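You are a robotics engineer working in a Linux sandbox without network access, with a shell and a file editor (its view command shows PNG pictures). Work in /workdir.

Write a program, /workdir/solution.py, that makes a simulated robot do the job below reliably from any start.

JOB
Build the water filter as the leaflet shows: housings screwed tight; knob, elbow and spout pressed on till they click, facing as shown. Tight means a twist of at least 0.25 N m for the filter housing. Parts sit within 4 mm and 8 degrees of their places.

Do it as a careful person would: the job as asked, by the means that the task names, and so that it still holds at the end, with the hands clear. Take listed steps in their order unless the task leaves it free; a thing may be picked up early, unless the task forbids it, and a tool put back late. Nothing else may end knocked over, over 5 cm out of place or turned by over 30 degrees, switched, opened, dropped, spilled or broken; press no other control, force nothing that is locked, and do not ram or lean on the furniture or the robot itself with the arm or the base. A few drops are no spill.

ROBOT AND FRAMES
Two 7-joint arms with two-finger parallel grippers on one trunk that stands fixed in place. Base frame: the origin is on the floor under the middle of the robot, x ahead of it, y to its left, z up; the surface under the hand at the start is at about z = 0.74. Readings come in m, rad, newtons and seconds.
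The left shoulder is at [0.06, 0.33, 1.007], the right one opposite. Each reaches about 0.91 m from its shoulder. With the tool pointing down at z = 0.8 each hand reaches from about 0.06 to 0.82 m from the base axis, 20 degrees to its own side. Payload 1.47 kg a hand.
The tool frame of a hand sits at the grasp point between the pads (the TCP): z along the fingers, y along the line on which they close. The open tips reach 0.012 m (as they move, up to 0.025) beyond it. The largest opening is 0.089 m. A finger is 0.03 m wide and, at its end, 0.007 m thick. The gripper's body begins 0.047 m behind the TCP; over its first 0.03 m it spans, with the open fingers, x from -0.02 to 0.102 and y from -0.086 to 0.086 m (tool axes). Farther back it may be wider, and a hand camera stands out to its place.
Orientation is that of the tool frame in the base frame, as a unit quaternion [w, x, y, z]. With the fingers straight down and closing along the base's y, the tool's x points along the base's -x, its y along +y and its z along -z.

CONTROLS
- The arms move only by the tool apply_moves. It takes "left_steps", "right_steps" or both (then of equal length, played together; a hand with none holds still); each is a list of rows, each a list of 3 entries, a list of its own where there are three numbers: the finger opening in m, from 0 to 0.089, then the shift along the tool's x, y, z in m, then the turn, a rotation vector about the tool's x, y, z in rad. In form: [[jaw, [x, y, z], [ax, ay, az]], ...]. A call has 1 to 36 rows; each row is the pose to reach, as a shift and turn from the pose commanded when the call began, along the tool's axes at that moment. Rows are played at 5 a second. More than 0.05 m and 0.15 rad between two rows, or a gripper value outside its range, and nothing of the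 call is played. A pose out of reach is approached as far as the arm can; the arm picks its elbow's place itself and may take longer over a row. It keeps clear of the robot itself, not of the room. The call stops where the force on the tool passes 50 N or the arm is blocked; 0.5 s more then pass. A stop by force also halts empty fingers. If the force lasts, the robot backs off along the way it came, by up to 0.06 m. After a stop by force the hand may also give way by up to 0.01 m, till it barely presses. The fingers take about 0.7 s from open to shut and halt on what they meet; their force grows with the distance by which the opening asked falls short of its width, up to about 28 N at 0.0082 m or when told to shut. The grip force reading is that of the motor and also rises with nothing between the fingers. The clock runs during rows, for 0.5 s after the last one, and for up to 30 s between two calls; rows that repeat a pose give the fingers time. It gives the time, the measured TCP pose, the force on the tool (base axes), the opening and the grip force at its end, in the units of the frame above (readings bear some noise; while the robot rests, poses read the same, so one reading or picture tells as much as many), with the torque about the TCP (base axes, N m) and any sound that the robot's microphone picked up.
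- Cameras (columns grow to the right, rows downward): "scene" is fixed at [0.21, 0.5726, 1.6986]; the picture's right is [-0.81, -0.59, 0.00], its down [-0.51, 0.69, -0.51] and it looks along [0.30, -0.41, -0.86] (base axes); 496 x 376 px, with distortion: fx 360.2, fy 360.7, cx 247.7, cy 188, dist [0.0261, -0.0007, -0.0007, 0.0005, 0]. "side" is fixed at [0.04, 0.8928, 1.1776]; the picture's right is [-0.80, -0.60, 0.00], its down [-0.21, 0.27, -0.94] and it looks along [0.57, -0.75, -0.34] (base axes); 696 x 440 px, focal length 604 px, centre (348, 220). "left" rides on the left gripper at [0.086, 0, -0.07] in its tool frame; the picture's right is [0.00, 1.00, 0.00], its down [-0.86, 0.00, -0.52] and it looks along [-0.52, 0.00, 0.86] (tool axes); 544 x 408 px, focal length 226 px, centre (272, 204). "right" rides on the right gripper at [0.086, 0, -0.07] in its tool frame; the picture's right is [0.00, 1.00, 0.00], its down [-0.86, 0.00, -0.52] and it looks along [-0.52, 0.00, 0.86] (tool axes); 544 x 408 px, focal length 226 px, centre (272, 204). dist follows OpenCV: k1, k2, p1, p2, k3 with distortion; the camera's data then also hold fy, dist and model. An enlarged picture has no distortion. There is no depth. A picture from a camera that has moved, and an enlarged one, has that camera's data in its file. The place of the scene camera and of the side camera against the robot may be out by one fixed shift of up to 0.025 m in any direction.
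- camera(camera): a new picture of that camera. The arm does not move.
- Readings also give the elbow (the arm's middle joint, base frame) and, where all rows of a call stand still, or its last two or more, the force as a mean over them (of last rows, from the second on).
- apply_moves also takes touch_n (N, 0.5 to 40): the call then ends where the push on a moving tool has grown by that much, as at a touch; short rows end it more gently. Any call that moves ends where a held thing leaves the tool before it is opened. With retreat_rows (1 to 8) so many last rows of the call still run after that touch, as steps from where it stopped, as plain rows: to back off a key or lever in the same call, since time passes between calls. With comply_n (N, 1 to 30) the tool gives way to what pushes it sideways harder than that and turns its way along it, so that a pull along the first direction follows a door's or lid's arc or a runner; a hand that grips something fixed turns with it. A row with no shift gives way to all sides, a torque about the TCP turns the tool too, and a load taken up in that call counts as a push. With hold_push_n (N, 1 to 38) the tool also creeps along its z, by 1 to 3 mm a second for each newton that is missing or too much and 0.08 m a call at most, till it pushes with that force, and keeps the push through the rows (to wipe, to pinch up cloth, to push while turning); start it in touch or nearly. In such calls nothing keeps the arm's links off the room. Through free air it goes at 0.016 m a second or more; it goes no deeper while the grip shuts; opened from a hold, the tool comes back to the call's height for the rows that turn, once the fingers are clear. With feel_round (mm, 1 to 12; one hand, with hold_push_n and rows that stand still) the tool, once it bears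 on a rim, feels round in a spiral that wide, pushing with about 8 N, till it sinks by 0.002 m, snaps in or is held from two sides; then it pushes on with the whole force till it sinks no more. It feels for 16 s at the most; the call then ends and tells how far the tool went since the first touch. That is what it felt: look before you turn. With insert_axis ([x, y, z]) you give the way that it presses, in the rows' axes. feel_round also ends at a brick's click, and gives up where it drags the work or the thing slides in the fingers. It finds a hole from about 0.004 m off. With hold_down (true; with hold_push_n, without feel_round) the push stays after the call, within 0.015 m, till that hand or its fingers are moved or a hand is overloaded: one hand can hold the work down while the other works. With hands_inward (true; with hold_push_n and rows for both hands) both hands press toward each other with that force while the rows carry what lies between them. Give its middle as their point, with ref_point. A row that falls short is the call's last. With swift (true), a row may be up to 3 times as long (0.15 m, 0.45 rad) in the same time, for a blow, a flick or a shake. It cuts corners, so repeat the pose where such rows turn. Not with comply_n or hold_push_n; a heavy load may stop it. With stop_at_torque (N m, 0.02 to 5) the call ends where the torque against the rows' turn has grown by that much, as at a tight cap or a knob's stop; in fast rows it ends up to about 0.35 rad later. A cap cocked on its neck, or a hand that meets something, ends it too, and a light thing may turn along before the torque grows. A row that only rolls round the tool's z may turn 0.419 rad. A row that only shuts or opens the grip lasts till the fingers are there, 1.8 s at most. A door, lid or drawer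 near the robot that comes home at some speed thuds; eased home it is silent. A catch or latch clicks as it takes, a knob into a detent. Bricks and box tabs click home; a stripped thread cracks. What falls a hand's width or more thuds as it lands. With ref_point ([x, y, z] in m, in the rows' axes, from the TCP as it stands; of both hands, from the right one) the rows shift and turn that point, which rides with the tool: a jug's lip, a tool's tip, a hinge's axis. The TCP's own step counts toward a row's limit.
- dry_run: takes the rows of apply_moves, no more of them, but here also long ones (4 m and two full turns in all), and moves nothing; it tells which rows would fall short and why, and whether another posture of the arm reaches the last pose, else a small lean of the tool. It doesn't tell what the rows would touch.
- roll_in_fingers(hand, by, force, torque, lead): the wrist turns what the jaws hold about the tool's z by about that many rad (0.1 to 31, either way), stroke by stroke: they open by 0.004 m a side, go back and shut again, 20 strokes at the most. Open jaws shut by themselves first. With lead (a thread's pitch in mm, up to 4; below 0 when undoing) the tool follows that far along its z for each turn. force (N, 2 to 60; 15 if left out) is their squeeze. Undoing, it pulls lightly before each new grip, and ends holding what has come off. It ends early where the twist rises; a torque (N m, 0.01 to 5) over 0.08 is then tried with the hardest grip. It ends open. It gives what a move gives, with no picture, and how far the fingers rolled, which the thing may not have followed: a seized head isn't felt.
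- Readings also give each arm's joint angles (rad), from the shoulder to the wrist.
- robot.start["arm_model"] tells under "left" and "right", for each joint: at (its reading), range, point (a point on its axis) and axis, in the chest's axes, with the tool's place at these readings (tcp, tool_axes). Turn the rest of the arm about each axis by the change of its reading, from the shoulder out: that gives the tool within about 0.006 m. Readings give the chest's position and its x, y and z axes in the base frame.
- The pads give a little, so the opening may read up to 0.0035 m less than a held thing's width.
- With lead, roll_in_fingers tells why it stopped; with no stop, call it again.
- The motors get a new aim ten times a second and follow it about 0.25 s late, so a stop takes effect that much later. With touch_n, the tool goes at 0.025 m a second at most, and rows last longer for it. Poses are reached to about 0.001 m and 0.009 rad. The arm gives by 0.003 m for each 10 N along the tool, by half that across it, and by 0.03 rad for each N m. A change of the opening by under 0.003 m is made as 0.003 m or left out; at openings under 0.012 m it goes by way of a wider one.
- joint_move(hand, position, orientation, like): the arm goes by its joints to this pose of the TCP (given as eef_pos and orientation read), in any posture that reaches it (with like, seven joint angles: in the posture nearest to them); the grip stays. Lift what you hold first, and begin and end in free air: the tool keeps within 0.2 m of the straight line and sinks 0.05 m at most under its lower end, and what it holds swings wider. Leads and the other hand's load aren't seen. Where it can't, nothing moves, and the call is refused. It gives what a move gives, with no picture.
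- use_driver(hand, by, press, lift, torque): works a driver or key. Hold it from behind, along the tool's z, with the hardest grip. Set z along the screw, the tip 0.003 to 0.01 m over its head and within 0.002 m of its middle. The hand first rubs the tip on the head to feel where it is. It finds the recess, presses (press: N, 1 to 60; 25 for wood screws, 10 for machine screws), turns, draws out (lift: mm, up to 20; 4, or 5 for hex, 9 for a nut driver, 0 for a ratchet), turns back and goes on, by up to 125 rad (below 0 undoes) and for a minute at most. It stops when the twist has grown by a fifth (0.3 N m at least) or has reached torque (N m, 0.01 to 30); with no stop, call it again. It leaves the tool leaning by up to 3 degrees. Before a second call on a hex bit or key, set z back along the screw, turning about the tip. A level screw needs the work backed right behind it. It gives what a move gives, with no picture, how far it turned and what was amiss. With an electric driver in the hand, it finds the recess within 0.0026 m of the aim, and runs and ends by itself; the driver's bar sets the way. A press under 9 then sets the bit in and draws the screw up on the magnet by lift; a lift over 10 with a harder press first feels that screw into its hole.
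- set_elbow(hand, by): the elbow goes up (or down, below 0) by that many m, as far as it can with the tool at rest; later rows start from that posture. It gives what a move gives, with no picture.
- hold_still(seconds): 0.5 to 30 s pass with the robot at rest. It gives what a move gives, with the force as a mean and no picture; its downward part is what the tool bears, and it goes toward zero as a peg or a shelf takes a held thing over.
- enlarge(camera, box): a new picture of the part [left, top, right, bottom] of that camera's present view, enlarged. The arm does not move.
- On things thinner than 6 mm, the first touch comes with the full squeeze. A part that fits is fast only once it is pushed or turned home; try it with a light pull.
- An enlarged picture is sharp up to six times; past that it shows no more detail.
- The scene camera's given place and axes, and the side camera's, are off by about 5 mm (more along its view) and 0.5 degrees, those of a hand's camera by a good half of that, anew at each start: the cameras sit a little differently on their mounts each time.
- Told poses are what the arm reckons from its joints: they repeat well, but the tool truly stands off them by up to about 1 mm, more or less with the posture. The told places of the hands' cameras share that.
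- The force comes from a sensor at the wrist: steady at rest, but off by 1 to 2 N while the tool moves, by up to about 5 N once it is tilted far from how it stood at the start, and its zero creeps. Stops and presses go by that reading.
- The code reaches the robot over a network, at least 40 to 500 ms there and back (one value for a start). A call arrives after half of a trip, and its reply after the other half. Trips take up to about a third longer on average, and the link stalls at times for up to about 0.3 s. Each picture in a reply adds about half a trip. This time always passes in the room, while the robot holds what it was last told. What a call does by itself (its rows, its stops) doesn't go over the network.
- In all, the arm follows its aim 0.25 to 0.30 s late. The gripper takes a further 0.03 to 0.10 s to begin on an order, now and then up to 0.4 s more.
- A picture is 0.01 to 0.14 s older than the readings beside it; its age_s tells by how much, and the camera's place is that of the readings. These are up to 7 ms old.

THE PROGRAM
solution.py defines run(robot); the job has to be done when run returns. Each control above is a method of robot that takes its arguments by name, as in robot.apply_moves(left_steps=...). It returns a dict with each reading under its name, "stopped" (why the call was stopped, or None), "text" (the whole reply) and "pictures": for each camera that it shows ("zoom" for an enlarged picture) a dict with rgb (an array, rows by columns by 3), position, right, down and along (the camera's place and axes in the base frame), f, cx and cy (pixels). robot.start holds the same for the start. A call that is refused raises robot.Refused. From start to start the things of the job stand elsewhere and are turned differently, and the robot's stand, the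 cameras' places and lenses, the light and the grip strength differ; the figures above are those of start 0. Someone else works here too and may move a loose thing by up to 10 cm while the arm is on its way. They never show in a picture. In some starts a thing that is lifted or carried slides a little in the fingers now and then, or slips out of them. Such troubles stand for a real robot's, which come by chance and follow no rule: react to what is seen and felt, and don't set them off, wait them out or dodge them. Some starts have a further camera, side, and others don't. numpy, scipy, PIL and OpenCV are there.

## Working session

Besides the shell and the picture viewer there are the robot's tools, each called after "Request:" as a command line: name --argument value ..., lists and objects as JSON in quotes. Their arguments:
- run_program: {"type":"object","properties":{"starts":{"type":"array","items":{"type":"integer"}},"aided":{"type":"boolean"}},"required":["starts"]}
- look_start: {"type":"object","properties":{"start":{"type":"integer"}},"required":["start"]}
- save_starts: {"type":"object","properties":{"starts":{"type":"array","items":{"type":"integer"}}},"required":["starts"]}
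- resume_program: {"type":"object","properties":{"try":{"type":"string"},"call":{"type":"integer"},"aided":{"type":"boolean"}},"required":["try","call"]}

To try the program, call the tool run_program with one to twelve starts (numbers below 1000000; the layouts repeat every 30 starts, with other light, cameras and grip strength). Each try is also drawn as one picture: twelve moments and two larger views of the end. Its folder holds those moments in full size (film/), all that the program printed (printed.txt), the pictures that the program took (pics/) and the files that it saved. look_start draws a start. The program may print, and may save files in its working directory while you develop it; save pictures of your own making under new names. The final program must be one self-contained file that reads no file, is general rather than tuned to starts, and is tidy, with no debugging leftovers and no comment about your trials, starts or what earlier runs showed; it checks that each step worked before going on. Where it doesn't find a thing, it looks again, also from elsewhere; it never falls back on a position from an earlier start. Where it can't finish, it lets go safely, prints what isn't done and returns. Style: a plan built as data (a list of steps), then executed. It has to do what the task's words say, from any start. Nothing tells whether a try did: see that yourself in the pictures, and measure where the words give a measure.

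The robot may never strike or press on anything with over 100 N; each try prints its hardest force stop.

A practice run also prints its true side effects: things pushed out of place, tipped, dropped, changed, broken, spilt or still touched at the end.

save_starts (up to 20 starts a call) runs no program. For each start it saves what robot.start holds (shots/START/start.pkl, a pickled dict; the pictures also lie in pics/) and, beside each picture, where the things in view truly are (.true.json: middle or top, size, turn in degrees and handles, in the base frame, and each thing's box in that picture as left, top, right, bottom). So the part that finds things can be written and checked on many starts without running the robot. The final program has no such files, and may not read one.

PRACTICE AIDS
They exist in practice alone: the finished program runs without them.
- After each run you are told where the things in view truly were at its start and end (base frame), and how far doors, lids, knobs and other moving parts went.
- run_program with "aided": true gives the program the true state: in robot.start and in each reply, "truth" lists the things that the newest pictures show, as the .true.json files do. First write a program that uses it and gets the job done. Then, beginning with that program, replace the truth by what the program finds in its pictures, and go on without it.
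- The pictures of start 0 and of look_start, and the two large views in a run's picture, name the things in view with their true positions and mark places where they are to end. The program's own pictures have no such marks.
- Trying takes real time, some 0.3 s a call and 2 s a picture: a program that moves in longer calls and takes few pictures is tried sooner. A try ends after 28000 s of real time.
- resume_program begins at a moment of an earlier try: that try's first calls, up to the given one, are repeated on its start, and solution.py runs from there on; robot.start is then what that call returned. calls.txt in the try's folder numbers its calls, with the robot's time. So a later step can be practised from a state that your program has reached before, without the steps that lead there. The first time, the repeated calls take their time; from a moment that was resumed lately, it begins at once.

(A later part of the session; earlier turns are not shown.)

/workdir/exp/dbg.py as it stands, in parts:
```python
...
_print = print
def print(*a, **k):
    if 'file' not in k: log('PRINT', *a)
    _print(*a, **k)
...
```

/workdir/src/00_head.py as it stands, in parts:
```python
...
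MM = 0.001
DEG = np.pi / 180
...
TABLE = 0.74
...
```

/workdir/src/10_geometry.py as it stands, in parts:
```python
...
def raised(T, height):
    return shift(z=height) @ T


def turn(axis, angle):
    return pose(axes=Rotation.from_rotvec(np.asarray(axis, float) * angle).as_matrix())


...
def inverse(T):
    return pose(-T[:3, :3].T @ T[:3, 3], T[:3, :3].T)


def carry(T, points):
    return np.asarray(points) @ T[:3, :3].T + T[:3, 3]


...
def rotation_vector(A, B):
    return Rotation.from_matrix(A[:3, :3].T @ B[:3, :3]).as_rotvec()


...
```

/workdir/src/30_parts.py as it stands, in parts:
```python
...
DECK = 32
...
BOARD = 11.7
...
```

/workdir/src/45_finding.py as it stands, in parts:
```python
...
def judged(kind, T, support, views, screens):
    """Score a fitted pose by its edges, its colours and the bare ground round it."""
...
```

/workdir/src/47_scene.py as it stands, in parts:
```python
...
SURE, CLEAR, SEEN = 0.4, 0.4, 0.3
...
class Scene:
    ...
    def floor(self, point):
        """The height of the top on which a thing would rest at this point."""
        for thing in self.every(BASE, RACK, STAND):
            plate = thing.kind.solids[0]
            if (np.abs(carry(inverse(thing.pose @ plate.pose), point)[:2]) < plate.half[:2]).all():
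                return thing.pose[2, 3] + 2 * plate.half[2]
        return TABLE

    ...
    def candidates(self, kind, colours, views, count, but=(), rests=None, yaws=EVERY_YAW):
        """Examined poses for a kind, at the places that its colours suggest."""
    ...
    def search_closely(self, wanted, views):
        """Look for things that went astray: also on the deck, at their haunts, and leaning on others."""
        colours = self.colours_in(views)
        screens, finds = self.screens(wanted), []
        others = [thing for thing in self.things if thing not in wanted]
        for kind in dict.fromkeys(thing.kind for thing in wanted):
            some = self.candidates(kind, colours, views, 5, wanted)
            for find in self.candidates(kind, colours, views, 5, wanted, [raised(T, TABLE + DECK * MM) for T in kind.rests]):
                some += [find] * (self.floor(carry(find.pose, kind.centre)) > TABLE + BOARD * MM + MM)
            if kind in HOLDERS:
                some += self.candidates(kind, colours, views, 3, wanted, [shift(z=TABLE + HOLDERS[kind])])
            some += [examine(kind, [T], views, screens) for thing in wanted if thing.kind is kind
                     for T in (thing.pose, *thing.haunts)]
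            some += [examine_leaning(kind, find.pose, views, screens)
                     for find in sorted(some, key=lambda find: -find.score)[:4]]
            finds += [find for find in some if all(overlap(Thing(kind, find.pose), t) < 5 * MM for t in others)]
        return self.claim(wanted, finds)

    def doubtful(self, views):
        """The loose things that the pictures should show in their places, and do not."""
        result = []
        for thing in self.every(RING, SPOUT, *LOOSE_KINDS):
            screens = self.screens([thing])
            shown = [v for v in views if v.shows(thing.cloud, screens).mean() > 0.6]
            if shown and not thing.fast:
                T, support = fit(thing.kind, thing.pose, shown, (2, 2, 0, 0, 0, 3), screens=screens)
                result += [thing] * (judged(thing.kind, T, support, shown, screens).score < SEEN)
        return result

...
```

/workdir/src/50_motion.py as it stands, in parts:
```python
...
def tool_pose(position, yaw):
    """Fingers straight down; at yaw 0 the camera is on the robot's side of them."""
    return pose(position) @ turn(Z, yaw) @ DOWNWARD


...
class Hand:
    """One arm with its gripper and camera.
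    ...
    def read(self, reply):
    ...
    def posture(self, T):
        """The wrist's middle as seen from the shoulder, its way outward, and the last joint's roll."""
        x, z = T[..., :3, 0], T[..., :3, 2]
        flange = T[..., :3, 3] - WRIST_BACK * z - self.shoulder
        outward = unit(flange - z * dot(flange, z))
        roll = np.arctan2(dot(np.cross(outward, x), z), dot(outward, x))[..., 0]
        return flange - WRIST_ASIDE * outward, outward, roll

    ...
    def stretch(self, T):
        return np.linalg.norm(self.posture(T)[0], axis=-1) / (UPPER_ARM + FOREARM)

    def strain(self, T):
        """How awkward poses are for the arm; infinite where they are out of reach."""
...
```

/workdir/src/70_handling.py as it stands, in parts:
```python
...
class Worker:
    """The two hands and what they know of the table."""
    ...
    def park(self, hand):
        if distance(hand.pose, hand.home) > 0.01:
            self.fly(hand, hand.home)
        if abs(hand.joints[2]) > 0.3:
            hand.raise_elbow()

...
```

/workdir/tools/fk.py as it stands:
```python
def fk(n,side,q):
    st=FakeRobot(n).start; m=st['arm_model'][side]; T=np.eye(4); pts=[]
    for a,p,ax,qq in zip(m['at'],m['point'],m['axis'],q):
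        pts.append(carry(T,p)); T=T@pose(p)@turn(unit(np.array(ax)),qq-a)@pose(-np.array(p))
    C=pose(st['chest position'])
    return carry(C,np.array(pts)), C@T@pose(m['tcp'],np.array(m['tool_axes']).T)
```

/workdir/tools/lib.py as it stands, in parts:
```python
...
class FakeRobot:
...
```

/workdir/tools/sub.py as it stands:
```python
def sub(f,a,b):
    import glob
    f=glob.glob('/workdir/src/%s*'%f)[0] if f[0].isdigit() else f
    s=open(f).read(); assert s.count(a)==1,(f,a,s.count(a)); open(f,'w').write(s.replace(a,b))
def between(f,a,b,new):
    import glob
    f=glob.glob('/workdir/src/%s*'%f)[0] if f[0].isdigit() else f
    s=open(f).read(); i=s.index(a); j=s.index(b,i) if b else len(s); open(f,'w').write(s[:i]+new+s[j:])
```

```bash
cd /workdir; python3 - <<'E'
exec(open('tools/sub.py').read())
sub('47','''            for find in self.candidates(kind, colours, views, 5, wanted, [raised(T, TABLE + DECK * MM) for T in kind.rests]):
                some += [find] * (self.floor(carry(find.pose, kind.centre)) > TABLE + BOARD * MM + MM)
''','''            lifted = self.candidates(kind, colours, views, 5, wanted, [raised(T, TABLE + DECK * MM) for T in kind.rests])
            some += [find for find in lifted if self.floor(carry(find.pose, kind.centre)) > TABLE + 2 * BOARD * MM]
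''')
sub('47','''                result += [thing] * (judged(thing.kind, T, support, shown, screens).score < SEEN)
''','''                if judged(thing.kind, T, support, shown, screens).score < SEEN:
                    result.append(thing)
''')
E
grep -n "\] \* (" src/*; cat tools/ctx.sh tools/show.py tools/evalheld.py; ls runs | tail -30; grep -h "PRINT" runs/017_start*/log.txt | cut -c1-160 | head -70
```

```text
src/10_geometry.py:102:        for height, radius in product(rims, [self.radius - self.bevel] + [self.bore + self.bevel] * (self.bore > 0)):
src/40_vision.py:118:        return Marks(self, scale, points[keep], pixels[keep], way[keep, ::-1] * (1, -1))
src/40_vision.py:151:        aside = marks.normals[:, None, ::-1] * (1.3, -1.3)
src/80_steps.py:27:    outward, room = unit(-ring.pose[:3, 2] * (1, 1, 0)), Room(worker.scene, [ring])
#!/bin/bash
# ctx.sh run start pattern before [after] [nth]
f=/workdir/runs/$1_start$2/log.txt; n=$(grep -n -- "$3" $f | sed -n "${6:-1}p" | cut -d: -f1)
sed -n "$((n-$4)),$((n+${5:-0}))p" $f | tr -s ' ' | sed 's/; the commanded pose.*//; s/stopped in row/row/; s/ hand out of reach, approached as far as the arm can//' | cut -c1-${W:-170}
# show.py run start:view ...   overlays of held thing / scene
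exec(open('/workdir/tools/lib.py').read())
ims=[]; run=sys.argv[1]
for a in sys.argv[2:]:
    n,k=map(int,a.split(':')); hands={s:Hand(FakeRobot(n),s) for s in ('left','right')}
    v=load_view(f'/workdir/runs/{run}_start{n}/v{k:03d}.pkl',hands); S=restore(v,hands); d=v.saved
    th=[(KINDS[d['held']],v.tool@d['hold'])] if d['held'] else [(t.kind,t.pose) for t in S.things if t.kind not in (LEAFLET,BASE) and v.may_show(t.kind,t.pose)]
    W=int(os.environ.get('W',480)); im=cv2.resize(draw(v,th,1),(W,W*3//4)); cv2.putText(im,a,(5,20),0,.7,(0,255,255),2); ims.append(im)
montage(ims,min(len(ims),int(os.environ.get('C',3))),'/tmp/m.png')
exec(open('/workdir/tools/lib.py').read())
import collections
rng=np.random.default_rng(0)
def truth_err(d,kind,T):
    c=carry(T,kind.centre); ts=[t for t in d['truth'] or [] if t['name']==kind.name]
    if not ts: return np.zeros(3),0
    t=min(ts,key=lambda t:np.linalg.norm(t['centre']-c)); return (t['centre']-c)/MM-(0.4,0.6,0.4), t['tilt']
def mine(hand,view):
    kind,T=hand.held.kind,view.tool@hand.hold
    pads=view.tool@shift(z=tip_reach(hand.opening)-0.01)
    sway=3 if kind is RING else 1
    spin=0.7 if kind.round else 3
    near,s1=fit(kind,T,[view],(3,sway,0,0.7,3,spin),(3,2,1.2,0.7),pivot=pads)
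    far=locate(kind,T,[view],(12,0,12,0,12,0),pivot=pads)[0]
    far,s2=fit(kind,far,[view],(3,sway,3,0.7,3,spin),pivot=pads)
    return near,s1,far,s2
for run in sys.argv[2:]:
  for dirn in sorted(glob.glob(f'/workdir/runs/{run}_start*')):
    n=int(dirn.split('start')[1]); r=FakeRobot(n); hands={s:Hand(r,s) for s in ('left','right')}
    for f in sorted(glob.glob(dirn+'/v*.pkl')):
        d=pickle.load(open(f,'rb'))
        if not d['held'] or not any(k in d['held'] for k in sys.argv[1].split(',')): continue
        v=load_view(f,hands); restore(v,hands); h=v.hand; kind=KINDS[d['held']]
        h.hold=d['hold']; h.held=Thing(kind,v.tool@h.hold)
        near,s1,far,s2=mine(h,v)
        e=lambda T:truth_err(d,kind,T)[0].round(0).astype(int).tolist()
        h.hold=nudge(np.array([rng.uniform(-8,8)*MM,0,rng.uniform(-8,8)*MM,0,0,0]))@shift(z=.012)@turn(Y,rng.uniform(-6,6)*DEG)@shift(z=-.012)@h.hold
        n2,t1,f2,t2=mine(h,v)
        print(n,f[-7:-4],kind.name[-7:],'prior',e(v.tool@d['hold']),'near %.2f'%s1,e(near),'far %.2f'%s2,e(far),'| near %.2f'%t1,e(n2),'far %.2f'%t2,e(f2))
013_start12
013_start3
013_start5
013_start6
014_start12
014_start6
015_start0
015_start1
015_start2
015_start3
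015_start4
015_start5
015_start7
015_start8
016_start0
016_start1
016_start2
016_start4
016_start5
016_start7
017_start0
017_start1
017_start2
017_start3
017_start4
017_start5
017_start6
017_start7
017_start8
017_start9
[355 824s] PRINT housing screwed onto the: the left hand cannot reach its place
[365 846s] PRINT housing screwed onto the: the left hand cannot reach its place
[376 871s] PRINT housing screwed onto the: the left hand cannot reach its place
[387 896s] PRINT housing screwed onto the: the left hand cannot reach its place
[398 920s] PRINT housing screwed onto the: the left hand cannot reach its place
[409 942s] PRINT housing screwed onto the: the left hand cannot reach its place
[419 964s] PRINT housing screwed onto the: the left hand cannot reach its place
[422 974s] PRINT Not done from this step on: housing screwed onto the right neck.
[568 1377s] PRINT last look: can't multiply sequence by non-int of type 'numpy.bool'
[569 1381s] PRINT The water filter is built.
[587 1374s] PRINT last look: can't multiply sequence by non-int of type 'numpy.bool'
[588 1379s] PRINT The water filter is built.
[293 634s] PRINT housing screwed onto the: the filter housing has turned in the fingers
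[306 661s] PRINT housing screwed onto the: can't multiply sequence by non-int of type 'numpy.bool'
[475 1309s] PRINT knob pressed onto the va: the tap knob slipped out of the fingers
[484 1325s] PRINT knob pressed onto the va: can't multiply sequence by non-int of type 'numpy.bool'
[488 1334s] PRINT knob pressed onto the va: the tap knob is not where it was
[495 1347s] PRINT knob pressed onto the va: can't multiply sequence by non-int of type 'numpy.bool'
[499 1356s] PRINT knob pressed onto the va: the tap knob is not where it was
[506 1369s] PRINT knob pressed onto the va: can't multiply sequence by non-int of type 'numpy.bool'
[510 1378s] PRINT knob pressed onto the va: the tap knob is not where it was
[512 1387s] PRINT Not done from this step on: knob pressed onto the valve.
[287 573s] PRINT housing screwed onto the: the left hand cannot reach its place
[297 598s] PRINT housing screwed onto the: the left hand cannot reach its place
[305 607s] PRINT housing screwed onto the: the left hand cannot reach its place
[313 617s] PRINT housing screwed onto the: the left hand cannot reach its place
[321 626s] PRINT housing screwed onto the: the left hand cannot reach its place
[329 635s] PRINT housing screwed onto the: the left hand cannot reach its place
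[337 645s] PRINT housing screwed onto the: the left hand cannot reach its place
[339 654s] PRINT Not done from this step on: housing screwed onto the left neck.
[265 474s] PRINT housing screwed onto the: the filter housing slipped out of the fingers
[272 481s] PRINT housing screwed onto the: can't multiply sequence by non-int of type 'numpy.bool'
[275 489s] PRINT housing screwed onto the: the filter housing is not where it was
[281 495s] PRINT housing screwed onto the: can't multiply sequence by non-int of type 'numpy.bool'
[284 502s] PRINT housing screwed onto the: the filter housing is not where it was
[290 509s] PRINT housing screwed onto the: can't multiply sequence by non-int of type 'numpy.bool'
[293 517s] PRINT housing screwed onto the: the filter housing is not where it was
[294 521s] PRINT Not done from this step on: housing screwed onto the left neck.
[163 272s] PRINT ring round the right nec: the sealing ring stays caught on the rim
[352 685s] PRINT housing screwed onto the: the filter housing has turned in the fingers
[364 705s] PRINT housing screwed onto the: can't multiply sequence by non-int of type 'numpy.bool'
[417 887s] PRINT housing screwed onto the: the left hand cannot reach its place
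[426 894s] PRINT housing screwed onto the: the left hand cannot reach its place
[434 900s] PRINT housing screwed onto the: the left hand cannot reach its place
[442 906s] PRINT housing screwed onto the: the left hand cannot reach its place
[450 912s] PRINT housing screwed onto the: the left hand cannot reach its place
[458 918s] PRINT housing screwed onto the: the left hand cannot reach its place
[466 924s] PRINT housing screwed onto the: the left hand cannot reach its place
[468 930s] PRINT Not done from this step on: housing screwed onto the right neck.
[284 523s] PRINT housing screwed onto the: the filter housing has turned in the fingers
[297 547s] PRINT housing screwed onto the: can't multiply sequence by non-int of type 'numpy.bool'
[342 728s] PRINT housing screwed onto the: the right hand cannot reach its place
[355 742s] PRINT housing screwed onto the: can't multiply sequence by non-int of type 'numpy.bool'
[358 751s] PRINT housing screwed onto the: the filter housing is not where it was
[364 758s] PRINT housing screwed onto the: can't multiply sequence by non-int of type 'numpy.bool'
[367 766s] PRINT housing screwed onto the: the filter housing is not where it was
[373 773s] PRINT housing screwed onto the: can't multiply sequence by non-int of type 'numpy.bool'
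[376 782s] PRINT housing screwed onto the: the filter housing is not where it was
[378 786s] PRINT Not done from this step on: housing screwed onto the middle neck.
[145 276s] PRINT ring round the right nec: the sealing ring is not on its neck
[152 290s] PRINT ring round the right nec: can't multiply sequence by non-int of type 'numpy.bool'
[166 313s] PRINT ring round the right nec: the sealing ring is not on its neck
[172 320s] PRINT ring round the right nec: can't multiply sequence by non-int of type 'numpy.bool'
[184 338s] PRINT ring round the right nec: the sealing ring is not on its neck
[190 346s] PRINT ring round the right nec: can't multiply sequence by non-int of type 'numpy.bool'
[202 365s] PRINT ring round the right nec: the sealing ring is not on its neck
[204 373s] PRINT Not done from this step on: ring round the right neck.
[429 1161s] PRINT elbow pressed into the i: the left hand cannot reach its place
[442 1192s] PRINT elbow pressed into the i: can't multiply sequence by non-int of type 'numpy.bool'
[445 1201s] PRINT elbow pressed into the i: the inlet elbow is not where it was
```

```bash
cd /workdir; grep -l dry_run exp/* ; grep -rh -i "dry" runs/*/printed.txt runs/*/log.txt 2>/dev/null | head; ls runs/017_start0 | grep -v '^v' ; tools/ctx.sh 017 0 "cannot reach" 10 0; echo; tools/ctx.sh 017 9 "cannot reach" 22 0; echo;  tools/ctx.sh 017 7 "cannot reach" 22 0
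```

```text
exp/e2.py
calls.txt
film
film.png
log.txt
pics
printed.txt
solution.py
[350 819s] locate v57 filter housing sup 0.71 col 0.58 moved [-0.2 1.1 0. ] [-0. 0. -0.2] TRUTH-est [-1.1 -1.6 -0.4] tilt 92 yaw -130.0
[351 820s] . l [ 0.3019 -0.2178 0.8552] w66.3 F [-0.6 0.7 -0.1] J3 1.2 J7 -0.6 
[352 821s] . l [ 0.3027 -0.2173 0.8549] w66.3 F [-0.4 0.6 -0.2] J3 1.2 J7 -0.6 left: row 1 (row 1: the arm would meet the other arm; short by 0.018 m and 0.0 rad)
[352 821s] SHORT [ 15.1 19.4 -67.3] [ 0.95 1.25 1.15 0.88 -1.45 2.09 -0.61]
[353 822s] . l [ 0.3026 -0.2173 0.8548] w66.3 F [-0.3 0.4 0.1] J3 1.2 J7 -0.6 left: row 1 (row 1: the arm would meet the other arm; short by 0.019 m and 0.0 rad)
[353 822s] SHORT [ 16.2 20.6 -71.2] [ 0.95 1.25 1.15 0.88 -1.45 2.09 -0.61]
[354 823s] . l [ 0.3026 -0.2173 0.8548] w66.3 F [-0.4 0.6 0. ] J3 1.2 J7 -0.6 left: row 1 (row 1: the arm would meet the other arm; short by 0.019 m and 0.0 rad)
[354 823s] SHORT [ 16.2 20.6 -71.2] [ 0.95 1.25 1.15 0.88 -1.45 2.09 -0.61]
[355 824s] . l [ 0.3026 -0.2173 0.8548] w66.3 F [-0.4 0.6 0. ] J3 1.2 J7 -0.6 left: row 1 (row 1: the arm would meet the other arm; short by 0.019 m and 0.0 rad)
[355 824s] SHORT [ 16.2 20.6 -71.2] [ 0.95 1.25 1.15 0.88 -1.45 2.09 -0.61]
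[355 824s] PRINT housing screwed onto the: the left hand cannot reach its place

[414 1135s] . l [ 0.4806 -0.1923 0.8394] w53.2 F [ 1.1 -1.2 0.6] J3 1.9 J7 0.9 
[415 1136s] . l [ 0.481 -0.1929 0.8395] w53.2 F [ 1.4 -1.3 0.8] J3 1.9 J7 0.9 
[416 1136s] locate v61 inlet elbow sup 0.88 col 0.83 moved [0.6 0.3 0. ] [0. 0. 1.5] TRUTH-est [-1.1 -0.1 0.1] tilt 90 yaw -86.0
[416 1136s] SIGHT inlet elbow True [ 0.5527 -0.1987 0.7495] yaw 93.7
[417 1138s] . l [ 0.4815 -0.1938 0.8396] w53.2 F [ 1.4 -1.4 0.8] J3 1.9 J7 0.9 
[418 1142s] . l [ 0.512 -0.1918 0.7733] w53.2 F [ 1.4 -1.4 0.8] J3 2.0 J7 1.0 
[419 1143s] . l [ 0.5144 -0.1921 0.7695] w53.2 F [ 1.1 -1.4 0.8] J3 2.0 J7 1.0 
[420 1145s] . l [ 0.5143 -0.1907 0.7671] w53.2 F [ 1.2 -1.1 0.8] J3 2.0 J7 1.0 
[421 1147s] . l [ 0.5151 -0.1906 0.7681] w53.2 F [ 1.1 -1.3 0.7] J3 2.0 J7 1.0 
[422 1148s] . l [ 0.5145 -0.1904 0.7685] w39.2 F [ 1.3 -1.3 1. ] J3 2.0 J7 1.0 
[423 1150s] . l [ 0.5153 -0.1905 0.8025] w39.2 F [ 1.2 -1.3 0.5] J3 1.9 J7 0.9 
[424 1156s] . l [0.4456 0.1704 0.851 ] w39.2 F [0. 0.6 0.9] J3 2.0 J7 3.1 left: row 18 (row 18: joint 7 at its end (1 is at the shoulder); short by 0.01 m and 0.07 rad)
[424 1156s] SHORT [ 62.6 132.7 2.9] [-2.09 -0.39 1.97 2.5 -1.59 -0.87 3.06]
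[425 1157s] . l [0.4461 0.17 0.8507] w39.2 F [0. 0.6 0.7] J3 2.0 J7 3.1 
[426 1157s] locate v62 inlet elbow HELD sup 0.81 col 0.80 moved [-1. -1.3 1.3] [-1.4 0.3 -0.7] TRUTH-est [-0.9 0.2 0.4] tilt 31 yaw -1.0
[426 1157s] held v62 inlet elbow True moved [-2.6 -0.1 -0.1] [-0.1 -1.7 -0.2] TRUTH-est [-0.8 0.9 0.7] tilt 31 yaw -1.0
[427 1159s] . l [0.4466 0.1715 0.8513] w39.2 F [-0.1 0.3 0.8] J3 1.9 J7 3.1 left: row 1 (row 1: joint 7 at its end (1 is at the shoulder); short by 0.017 m and 0.087 rad)
[427 1159s] SHORT [ 61.6 133.1 1.4] [-2.06 -0.43 1.93 2.5 -1.58 -0.91 3.06]
[428 1160s] . l [0.4473 0.1727 0.8509] w39.2 F [-0.1 0.4 0.8] J3 1.9 J7 3.1 left: row 1 (row 1: joint 7 at its end (1 is at the shoulder); short by 0.017 m and 0.087 rad)
[428 1160s] SHORT [ 60.9 131.9 1.8] [-2.06 -0.43 1.93 2.5 -1.57 -0.9 3.06]
[429 1161s] . l [0.4472 0.1738 0.8508] w39.2 F [-0.1 0.6 0.7] J3 1.9 J7 3.1 left: row 1 (row 1: joint 7 at its end (1 is at the shoulder); short by 0.017 m and 0.087 rad)
[429 1161s] SHORT [ 61. 130.8 1.9] [-2.08 -0.44 1.94 2.5 -1.57 -0.92 3.06]
[429 1161s] PRINT elbow pressed into the i: the left hand cannot reach its place

[326 704s] . l [0.3318 0.5221 1.0504] w60.9 F [-0.7 -0.5 -1.1] J3 -0.1 J7 -1.8 
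[327 707s] . r [ 0.274 -0.3313 0.8467] w65.9 F [-0.3 -0.3 1.1] J3 -0.6 J7 -2.4 
[328 708s] . r [ 0.2741 -0.3314 0.8468] w65.9 F [-0.6 -0.2 1.2] J3 -0.6 J7 -2.4 
[329 708s] locate v57 filter housing sup 0.77 col 0.69 moved [-0.2 0. 0. ] [ 0. -0. 0.] TRUTH-est [-0.4 0.6 -0.4] tilt 92 yaw -127.0
[330 710s] . r [ 0.2741 -0.3314 0.8468] w65.9 F [-0.6 -0.2 1.3] J3 -0.6 J7 -2.4 
[331 713s] . r [ 0.2936 -0.2965 0.7804] w65.9 F [-0.8 -0.2 1.4] J3 -0.5 J7 -2.8 
[332 715s] . r [ 0.2944 -0.2937 0.7771] w65.9 F [-0.7 -0.2 1.5] J3 -0.5 J7 -2.8 
[333 716s] . r [ 0.2944 -0.2937 0.7771] w65.9 F [-0.7 -0.1 1.5] J3 -0.5 J7 -2.8 
[334 718s] . r [ 0.2936 -0.2931 0.7759] w65.9 F [-0.6 -0.2 1.4] J3 -0.5 J7 -2.8 
[335 719s] . r [ 0.2936 -0.2929 0.7759] w50.8 F [-0.5 0. 1.4] J3 -0.5 J7 -2.8 
[336 722s] . r [ 0.2933 -0.2926 0.8112] w50.8 F [-0.6 -0.2 0.6] J3 -0.5 J7 -2.6 
[337 724s] . r [ 0.2974 -0.286 0.8508] w50.8 F [-0.6 0. 0.6] J3 0.3 J7 -2.3 right: row 3 (row 3: the arm would meet the robot's body; short by 0.01 m and 0.122 rad)
[337 724s] SHORT [ 65.9 111.3 -0.9] [-0.95 -0.49 0.31 3.08 1.2 1.31 -2.34]
[338 724s] . r [ 0.2973 -0.2859 0.8506] w50.8 F [-0.6 0. 0.6] J3 0.3 J7 -2.3 
[339 724s] locate v58 filter housing HELD sup 0.30 col 0.59 moved [-6.6 -8. -2.5] [ 1.4 -1. -0.4] TRUTH-est [5.7 8.8 2.7] tilt 87 yaw 85.0
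[339 724s] held v58 filter housing True moved [-0.2 -0.5 -0.1] [ 0.1 0.6 -0. ] TRUTH-est [-0.4 0.6 0.2] tilt 87 yaw 85.0
[340 726s] . r [ 0.2973 -0.2859 0.8506] w50.8 F [-0.6 -0.2 0.6] J3 0.3 J7 -2.3 right: row 1 (row 1: the arm would meet the robot's body; short by 0.009 m and 0.105 rad)
[340 726s] SHORT [ 66.6 111. -1. ] [-0.95 -0.49 0.31 3.08 1.2 1.31 -2.34]
[341 727s] . r [ 0.2973 -0.2859 0.8506] w50.8 F [-0.6 -0.2 0.6] J3 0.3 J7 -2.3 right: row 1 (row 1: the arm would meet the robot's body; short by 0.009 m and 0.105 rad)
[341 727s] SHORT [ 66.6 111. -1. ] [-0.95 -0.49 0.31 3.08 1.2 1.31 -2.34]
[342 728s] . r [ 0.2973 -0.2859 0.8506] w50.8 F [-0.6 -0.2 0.6] J3 0.3 J7 -2.3 right: row 1 (row 1: the arm would meet the robot's body; short by 0.009 m and 0.105 rad)
[342 728s] SHORT [ 66.6 111. -1. ] [-0.95 -0.49 0.31 3.08 1.2 1.31 -2.34]
[342 728s] PRINT housing screwed onto the: the right hand cannot reach its place
```

```bash
cd /workdir; grep -n -B3 -A6 dry_run exp/e2.py | head -50; python3 - <<'E'
exec(open('tools/lib.py').read())
st=FakeRobot(0).start
for s in ('left','right'):
    m=st['arm_model'][s]
    for k in m: print(s,k,np.round(m[k],4).tolist())
E
grep -h "short by" runs/01[4-7]_start*/log.txt | sed 's/.*(row [0-9]*: //; s/; short.*//' | sort | uniq -c; ls runs/002*; 
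```

```text
5-        A.go(p0+(np.array(p)-p0)*k/n,down(y0+(y1-y0)*k/n,pitch),**kw)
6-def run(robot):
7-    L=Arm(robot,'left'); R=Arm(robot,'right')
8:    r=robot.dry_run(left_steps=[[0.089,[0,0,0],[0,0,-3.0]],[0.089,[0.4,0,0.2],[0,0,-3.0]],[0.089,[-0.5,0,0.2],[0,0,-3.0]]]); print({k:v for k,v in r.items()})
9-    R.go([0.35,-0.45,1.05])
10-    # gripper shape seen by the other hand's camera and the side camera
11-    P=[0.36,0.46,0.98]
12-    yaw=np.degrees(np.arctan2(0.46-0.8928,0.36-0.04))
13-    L.go(P,down(yaw+90),say=True); fixed_zoom(robot,'side',np.array(P)+[0,0,0.09],0.13,'g_side_open'); print(L.q)
14-    L.grip(0.03); fixed_zoom(robot,'side',np.array(P)+[0,0,0.09],0.13,'g_side_30'); 
left at [0.6311, -0.4599, -0.2869, 2.215, -0.1285, 1.371, -2.7456]
left range [[-3.0543, 3.0543], [-2.0246, 2.0595], [-3.0543, 3.0543], [-0.0524, 3.159], [-3.0543, 3.0543], [-1.6581, 3.1067], [-3.0543, 3.0543]]
left point [[0.06, 0.33, 0.0], [0.06, 0.33, 0.0], [-0.045, 0.4067, 0.2625], [0.0002, 0.3921, 0.2849], [0.3275, 0.2652, 0.2926], [0.3275, 0.2652, 0.2926], [0.3977, 0.2357, 0.1956]]
left axis [[0.0, 0.0, -1.0], [0.59, 0.8074, 0.0], [0.3584, -0.2619, -0.8961], [0.3611, 0.924, -0.1256], [-0.9036, 0.38, 0.1976], [0.3876, 0.9218, 0.0], [-0.0008, 0.0003, 1.0]]
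      1 joint 1 at its end (1 is at the shoulder)
      3 joint 6, 7 at its end (1 is at the shoulder)
      5 joint 7 at its end (1 is at the shoulder)
     18 the arm is stretched
    127 the arm would meet the other arm
      8 the arm would meet the robot's bodyTraceback (most recent call last):
  File "<stdin>", line 5, in <module>
    return _wrapfunc(a, 'round', decimals=decimals, out=out)
    return _wrapit(obj, method, *args, **kwds)
    result = getattr(arr, method)(*args, **kwds)
numpy._core._exceptions._UFuncOutputCastingError: Cannot cast ufunc 'multiply' output from dtype('float64') to dtype('bool') with casting rule 'same_kind'
ls: cannot access 'runs/002*': No such file or directory
```

```bash
cd /workdir; cat tools/build.sh; cat > exp/e18.py <<'E'

def run(robot):
    w=Worker(robot); L,R=w.hands
    for h in w.hands: w.park(h)
    def dry(hand,poses):
        back=inverse(hand.aim)
        rows=[[hand.jaw,(back@T)[:3,3].tolist(),rotation_vector(hand.aim,T).tolist()] for T in poses]
        t=time.time()
        try: r=robot.dry_run(**{hand.side+'_steps':rows})
        except Exception as e: _print('REF',e); return
        _print(len(rows),'%.1fs'%(time.time()-t),{k:v for k,v in r.items() if k!='pictures'})
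    A=tool_pose((0.5,0.1,0.85),110*DEG)
    dry(L,L.between(L.aim,A,0.15,0.6))
    B=tool_pose((0.32,-0.2,0.78),230*DEG)@turn(Y,-40*DEG)
    dry(L,L.between(L.aim,B,0.15,0.6)+L.between(B,A,0.15,0.6))
    B=tool_pose((0.32,-0.4,0.78),230*DEG)@turn(Y,40*DEG)
    dry(L,L.between(L.aim,B,0.15,0.6)+L.between(B,A,0.15,0.6))
    B=tool_pose((0.99,-0.4,0.78),230*DEG)
    dry(L,L.between(L.aim,B,0.15,0.6)+L.between(B,A,0.15,0.6))
E
tools/build.sh exp/dbg.py exp/e18.py
```

```text
#!/bin/bash
# usage: build.sh [extra files...]  -> solution.py
cd /workdir; cat src/*.py "$@" > solution.py; python3 -m py_compile solution.py && rm -rf __pycache__
```

Request:
run_program --starts '[0]'

```text
start 0: the program ran to its end; ended at 11 s after 8 calls; force stops 0; side effects: none; picture: runs/018_start0/film.png
truly, at the start (base frame, m): sealing ring middle [0.717, 0.11, 0.762], turned -94.0 degrees; white cartridge middle [0.474, 0.524, 0.777], turned 176.0 degrees; end plug middle [0.429, 0.314, 0.749], turned 124.0 degrees; sealing ring middle [0.711, 0.025, 0.762], turned -94.0 degrees; black cartridge middle [0.638, 0.265, 0.777], turned -27.0 degrees; end plug middle [0.43, 0.169, 0.749], turned 24.0 degrees; sealing ring middle [0.705, -0.06, 0.762], turned -94.0 degrees; blue cartridge middle [0.56, 0.388, 0.777], turned 143.0 degrees; end plug middle [0.752, 0.371, 0.749], turned -52.0 degrees; drip cup middle [0.831, 0.449, 0.75], turned 58.0 degrees; drip grate middle [0.601, 0.532, 0.747], turned 105.0 degrees; filter housing middle [0.525, -0.185, 0.789], turned -90.0 degrees; filter housing middle [0.351, -0.035, 0.767], turned 85.0 degrees; filter housing middle [0.329, -0.185, 0.767], turned -130.0 degrees; tap knob middle [0.765, -0.244, 0.749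], turned 132.0 degrees; inlet elbow middle [0.449, -0.351, 0.748], turned -37.0 degrees
truly, at the end (base frame, m): sealing ring middle [0.717, 0.11, 0.762], turned -94.0 degrees; white cartridge middle [0.474, 0.524, 0.777], turned 176.0 degrees; end plug middle [0.429, 0.314, 0.749], turned 124.0 degrees; sealing ring middle [0.711, 0.025, 0.762], turned -94.0 degrees; black cartridge middle [0.638, 0.265, 0.777], turned -27.0 degrees; end plug middle [0.43, 0.169, 0.749], turned 24.0 degrees; sealing ring middle [0.705, -0.06, 0.762], turned -94.0 degrees; blue cartridge middle [0.56, 0.388, 0.777], turned 143.0 degrees; end plug middle [0.752, 0.371, 0.749], turned -52.0 degrees; drip cup middle [0.831, 0.449, 0.75], turned 58.0 degrees; drip grate middle [0.601, 0.532, 0.747], turned 105.0 degrees; filter housing middle [0.525, -0.185, 0.789], turned -90.0 degrees; filter housing middle [0.351, -0.035, 0.767], turned 85.0 degrees; filter housing middle [0.329, -0.185, 0.767], turned -130.0 degrees; tap knob middle [0.765, -0.244, 0.749], turned 132.0 degrees; inlet elbow middle [0.449, -0.351, 0.748], turned -37.0 degrees
/workdir/runs/018_start0
4 0.3s {'stopped': None, 'text': 'every row is in reach', 'every row is in reach': ''}
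11 0.4s {'stopped': None, 'text': 'every row is in reach', 'every row is in reach': ''}
12 2.1s {'stopped': None, 'text': 'left hand would fall short: row 6, 7, 8, 9 (row 6: the arm is stretched; short by 0.007 m and 0.017 rad; another posture of the arm reaches the last pose)', 'left hand would fall short': 'row 6, 7, 8, 9 (row 6: the arm is stretched; short by 0.007 m and 0.017 rad; another posture of the arm reaches the last pose)'}
13 2.2s {'stopped': None, 'text': 'left hand would fall short: row 5, 6, 7, 8, 9, 10, 11 (row 5: the arm is stretched; short by 0.086 m and 0.192 rad; another posture of the arm reaches the last pose)', 'left hand would fall short': 'row 5, 6, 7, 8, 9, 10, 11 (row 5: the arm is stretched; short by 0.086 m and 0.192 rad; another posture of the arm reaches the last pose)'}
```

```bash
cd /workdir; python3 - <<'E'
exec(open('tools/lib.py').read()); exec(open('tools/fk.py').read())
for n,side,q in [(7,'right',[-0.95,-0.49,0.31,3.08,1.2,1.31,-2.34]),(0,'left',[0.95,1.25,1.15,0.88,-1.45,2.09,-0.61]),(9,'left',[-2.09,-0.39,1.97,2.5,-1.59,-0.87,3.06])]:
    pts,T=fk(n,side,q); h=Hand(FakeRobot(n),side)
    w,o,r=h.posture(T); other=h.shoulder*(1,-1,1)
    print(n,'tcp',T[:3,3],'z',T[:3,2],'wrist',pts[4]-h.shoulder,'model',w,'stretch',h.stretch(T),'near',np.hypot(*w[:2]),'to other',np.linalg.norm(pts[4]-other),np.linalg.norm(pts[6]-other), 'strain',h.strain(T))
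E
grep -h "^\[.*TAKE" runs/017_start7/log.txt | tail -4 | cut -c1-200
```

```text
7 tcp [ 0.296  -0.2842  0.8497] z [ 0.3869  0.7582 -0.5248] wrist [ 0.1233 -0.0933  0.0287] model [ 0.0807 -0.0981 -0.0093] stretch 0.19643912250782997 near 0.12707147188023468 to other 0.7640544934361323 0.7534310368101632 strain inf
0 tcp [ 0.3054 -0.2186  0.8574] z [ 0.4224  0.5101 -0.7493] wrist [ 0.1369 -0.6105  0.0766] model [ 0.1073 -0.6107  0.0599] stretch 0.9605227017167426 near 0.6201085102432428 to other 0.1643857779965428 0.18906447632938952 strain 1.953598625650026
9 tcp [0.445  0.169  0.8508] z [ 0.3322 -0.485  -0.809 ] wrist [0.3249 0.0248 0.0129] model [ 0.2326 -0.0412  0.0148] stretch 0.36495568278838675 near 0.2362470979456414 to other 0.7579018543028424 0.6634905558641451 strain 0.0
[325 696s] TAKE [ 0.314 -0.263  0.767] filter housing r c8.4 g0.0 w52 p-30 [yaw-152 lean62>yaw-149 lean29] to [ 0.355 -0.18   0.74 ]
[355 742s] TAKE [ 0.319 -0.244  0.886] filter housing r c8.8 g1.1 w52 p-40 [yaw-141 lean49>yaw-150 lean39] to [ 0.385 -0.09   0.74 ]
[364 758s] TAKE [ 0.319 -0.244  0.886] filter housing r c8.8 g1.1 w52 p-40 [yaw-141 lean49>yaw-150 lean39] to [ 0.385 -0.09   0.74 ]
[373 773s] TAKE [ 0.319 -0.244  0.886] filter housing r c8.8 g1.1 w52 p-40 [yaw-141 lean49>yaw-150 lean39] to [ 0.385 -0.09   0.74 ]
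```

```bash
cd /workdir; tools/ctx.sh 017 7 "cannot reach" 0 18; tail -3 runs/017_start7/printed.txt | cut -c1-300
```

```text
[342 728s] PRINT housing screwed onto the: the right hand cannot reach its place
[343 729s] . r [ 0.2967 -0.2856 0.9006] w50.8 F [-0.7 -0.1 0.8] J3 0.2 J7 -2.1 
[344 730s] . r [ 0.3005 -0.2748 0.8961] w50.8 F [-0.5 -0.2 0.6] J3 0.3 J7 -2.1 right: row 1 (row 1: the arm would meet the robot's body; short by 0.027 m and 0.017 rad)
[344 730s] SHORT [ 66.8 244.4 -64.8] [-0.96 -0.79 0.31 3.09 1.17 1.49 -2.12]
[345 731s] . r [ 0.3003 -0.2746 0.8972] w50.8 F [-0.5 -0.1 0.6] J3 0.3 J7 -2.1 right: row 2 (row 2: the arm would meet the robot's body; short by 0.006 m and 0.0 rad)
[346 732s] . r [ 0.3003 -0.2746 0.8973] w50.8 F [-0.6 -0.2 0.6] J3 0.3 J7 -2.1 right: row 1 (row 1: the arm would meet the robot's body; short by 0.037 m and 0.0 rad)
[347 733s] . r [ 0.3003 -0.2746 0.8972] w50.8 F [-0.6 -0.1 0.6] J3 0.3 J7 -2.1 right: row 1 (row 1: the arm would meet the robot's body; short by 0.042 m and 0.0 rad)
[347 733s] SHORT [ 67. 244.2 -145.9] [-0.96 -0.79 0.31 3.09 1.17 1.5 -2.12]
[348 734s] . r [ 0.3004 -0.2746 0.8973] w60.9 F [-0.6 -0.1 1.3] J3 0.3 J7 -2.1 heard: thud
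[349 736s] . r [ 0.2825 -0.3091 0.9668] w60.9 F [-0.6 -0.1 1.3] J3 0.1 J7 -2.0 
[350 738s] . r [ 0.2354 -0.3359 0.979 ] w88.8 F [-0.8 -0.1 1. ] J3 0.2 J7 -2.6 
[352 741s] . r [ 0.4041 -0.2967 0.9711] w88.8 F [-0.3 -0.4 1.6] J3 0.7 J7 -2.1 
[354 742s] . r [ 0.3289 -0.2414 0.9732] w88.8 F [-0.9 0.2 0.8] J3 0.6 J7 -2.5 
[355 742s] EXC line 1745, in build_in
 worker.recover()
 ~~~~~~~~~~~~~~^^
 File "solution.py", line 1574, in recover
 self.review(lost[0].middle, lost)
 ~~~~~~~~~~~^^^^^^^^^^^^^^^^^^^^^^
housing screwed onto the: can't multiply sequence by non-int of type 'numpy.bool'
housing screwed onto the: the filter housing is not where it was
Not done from this step on: housing screwed onto the middle neck.
```

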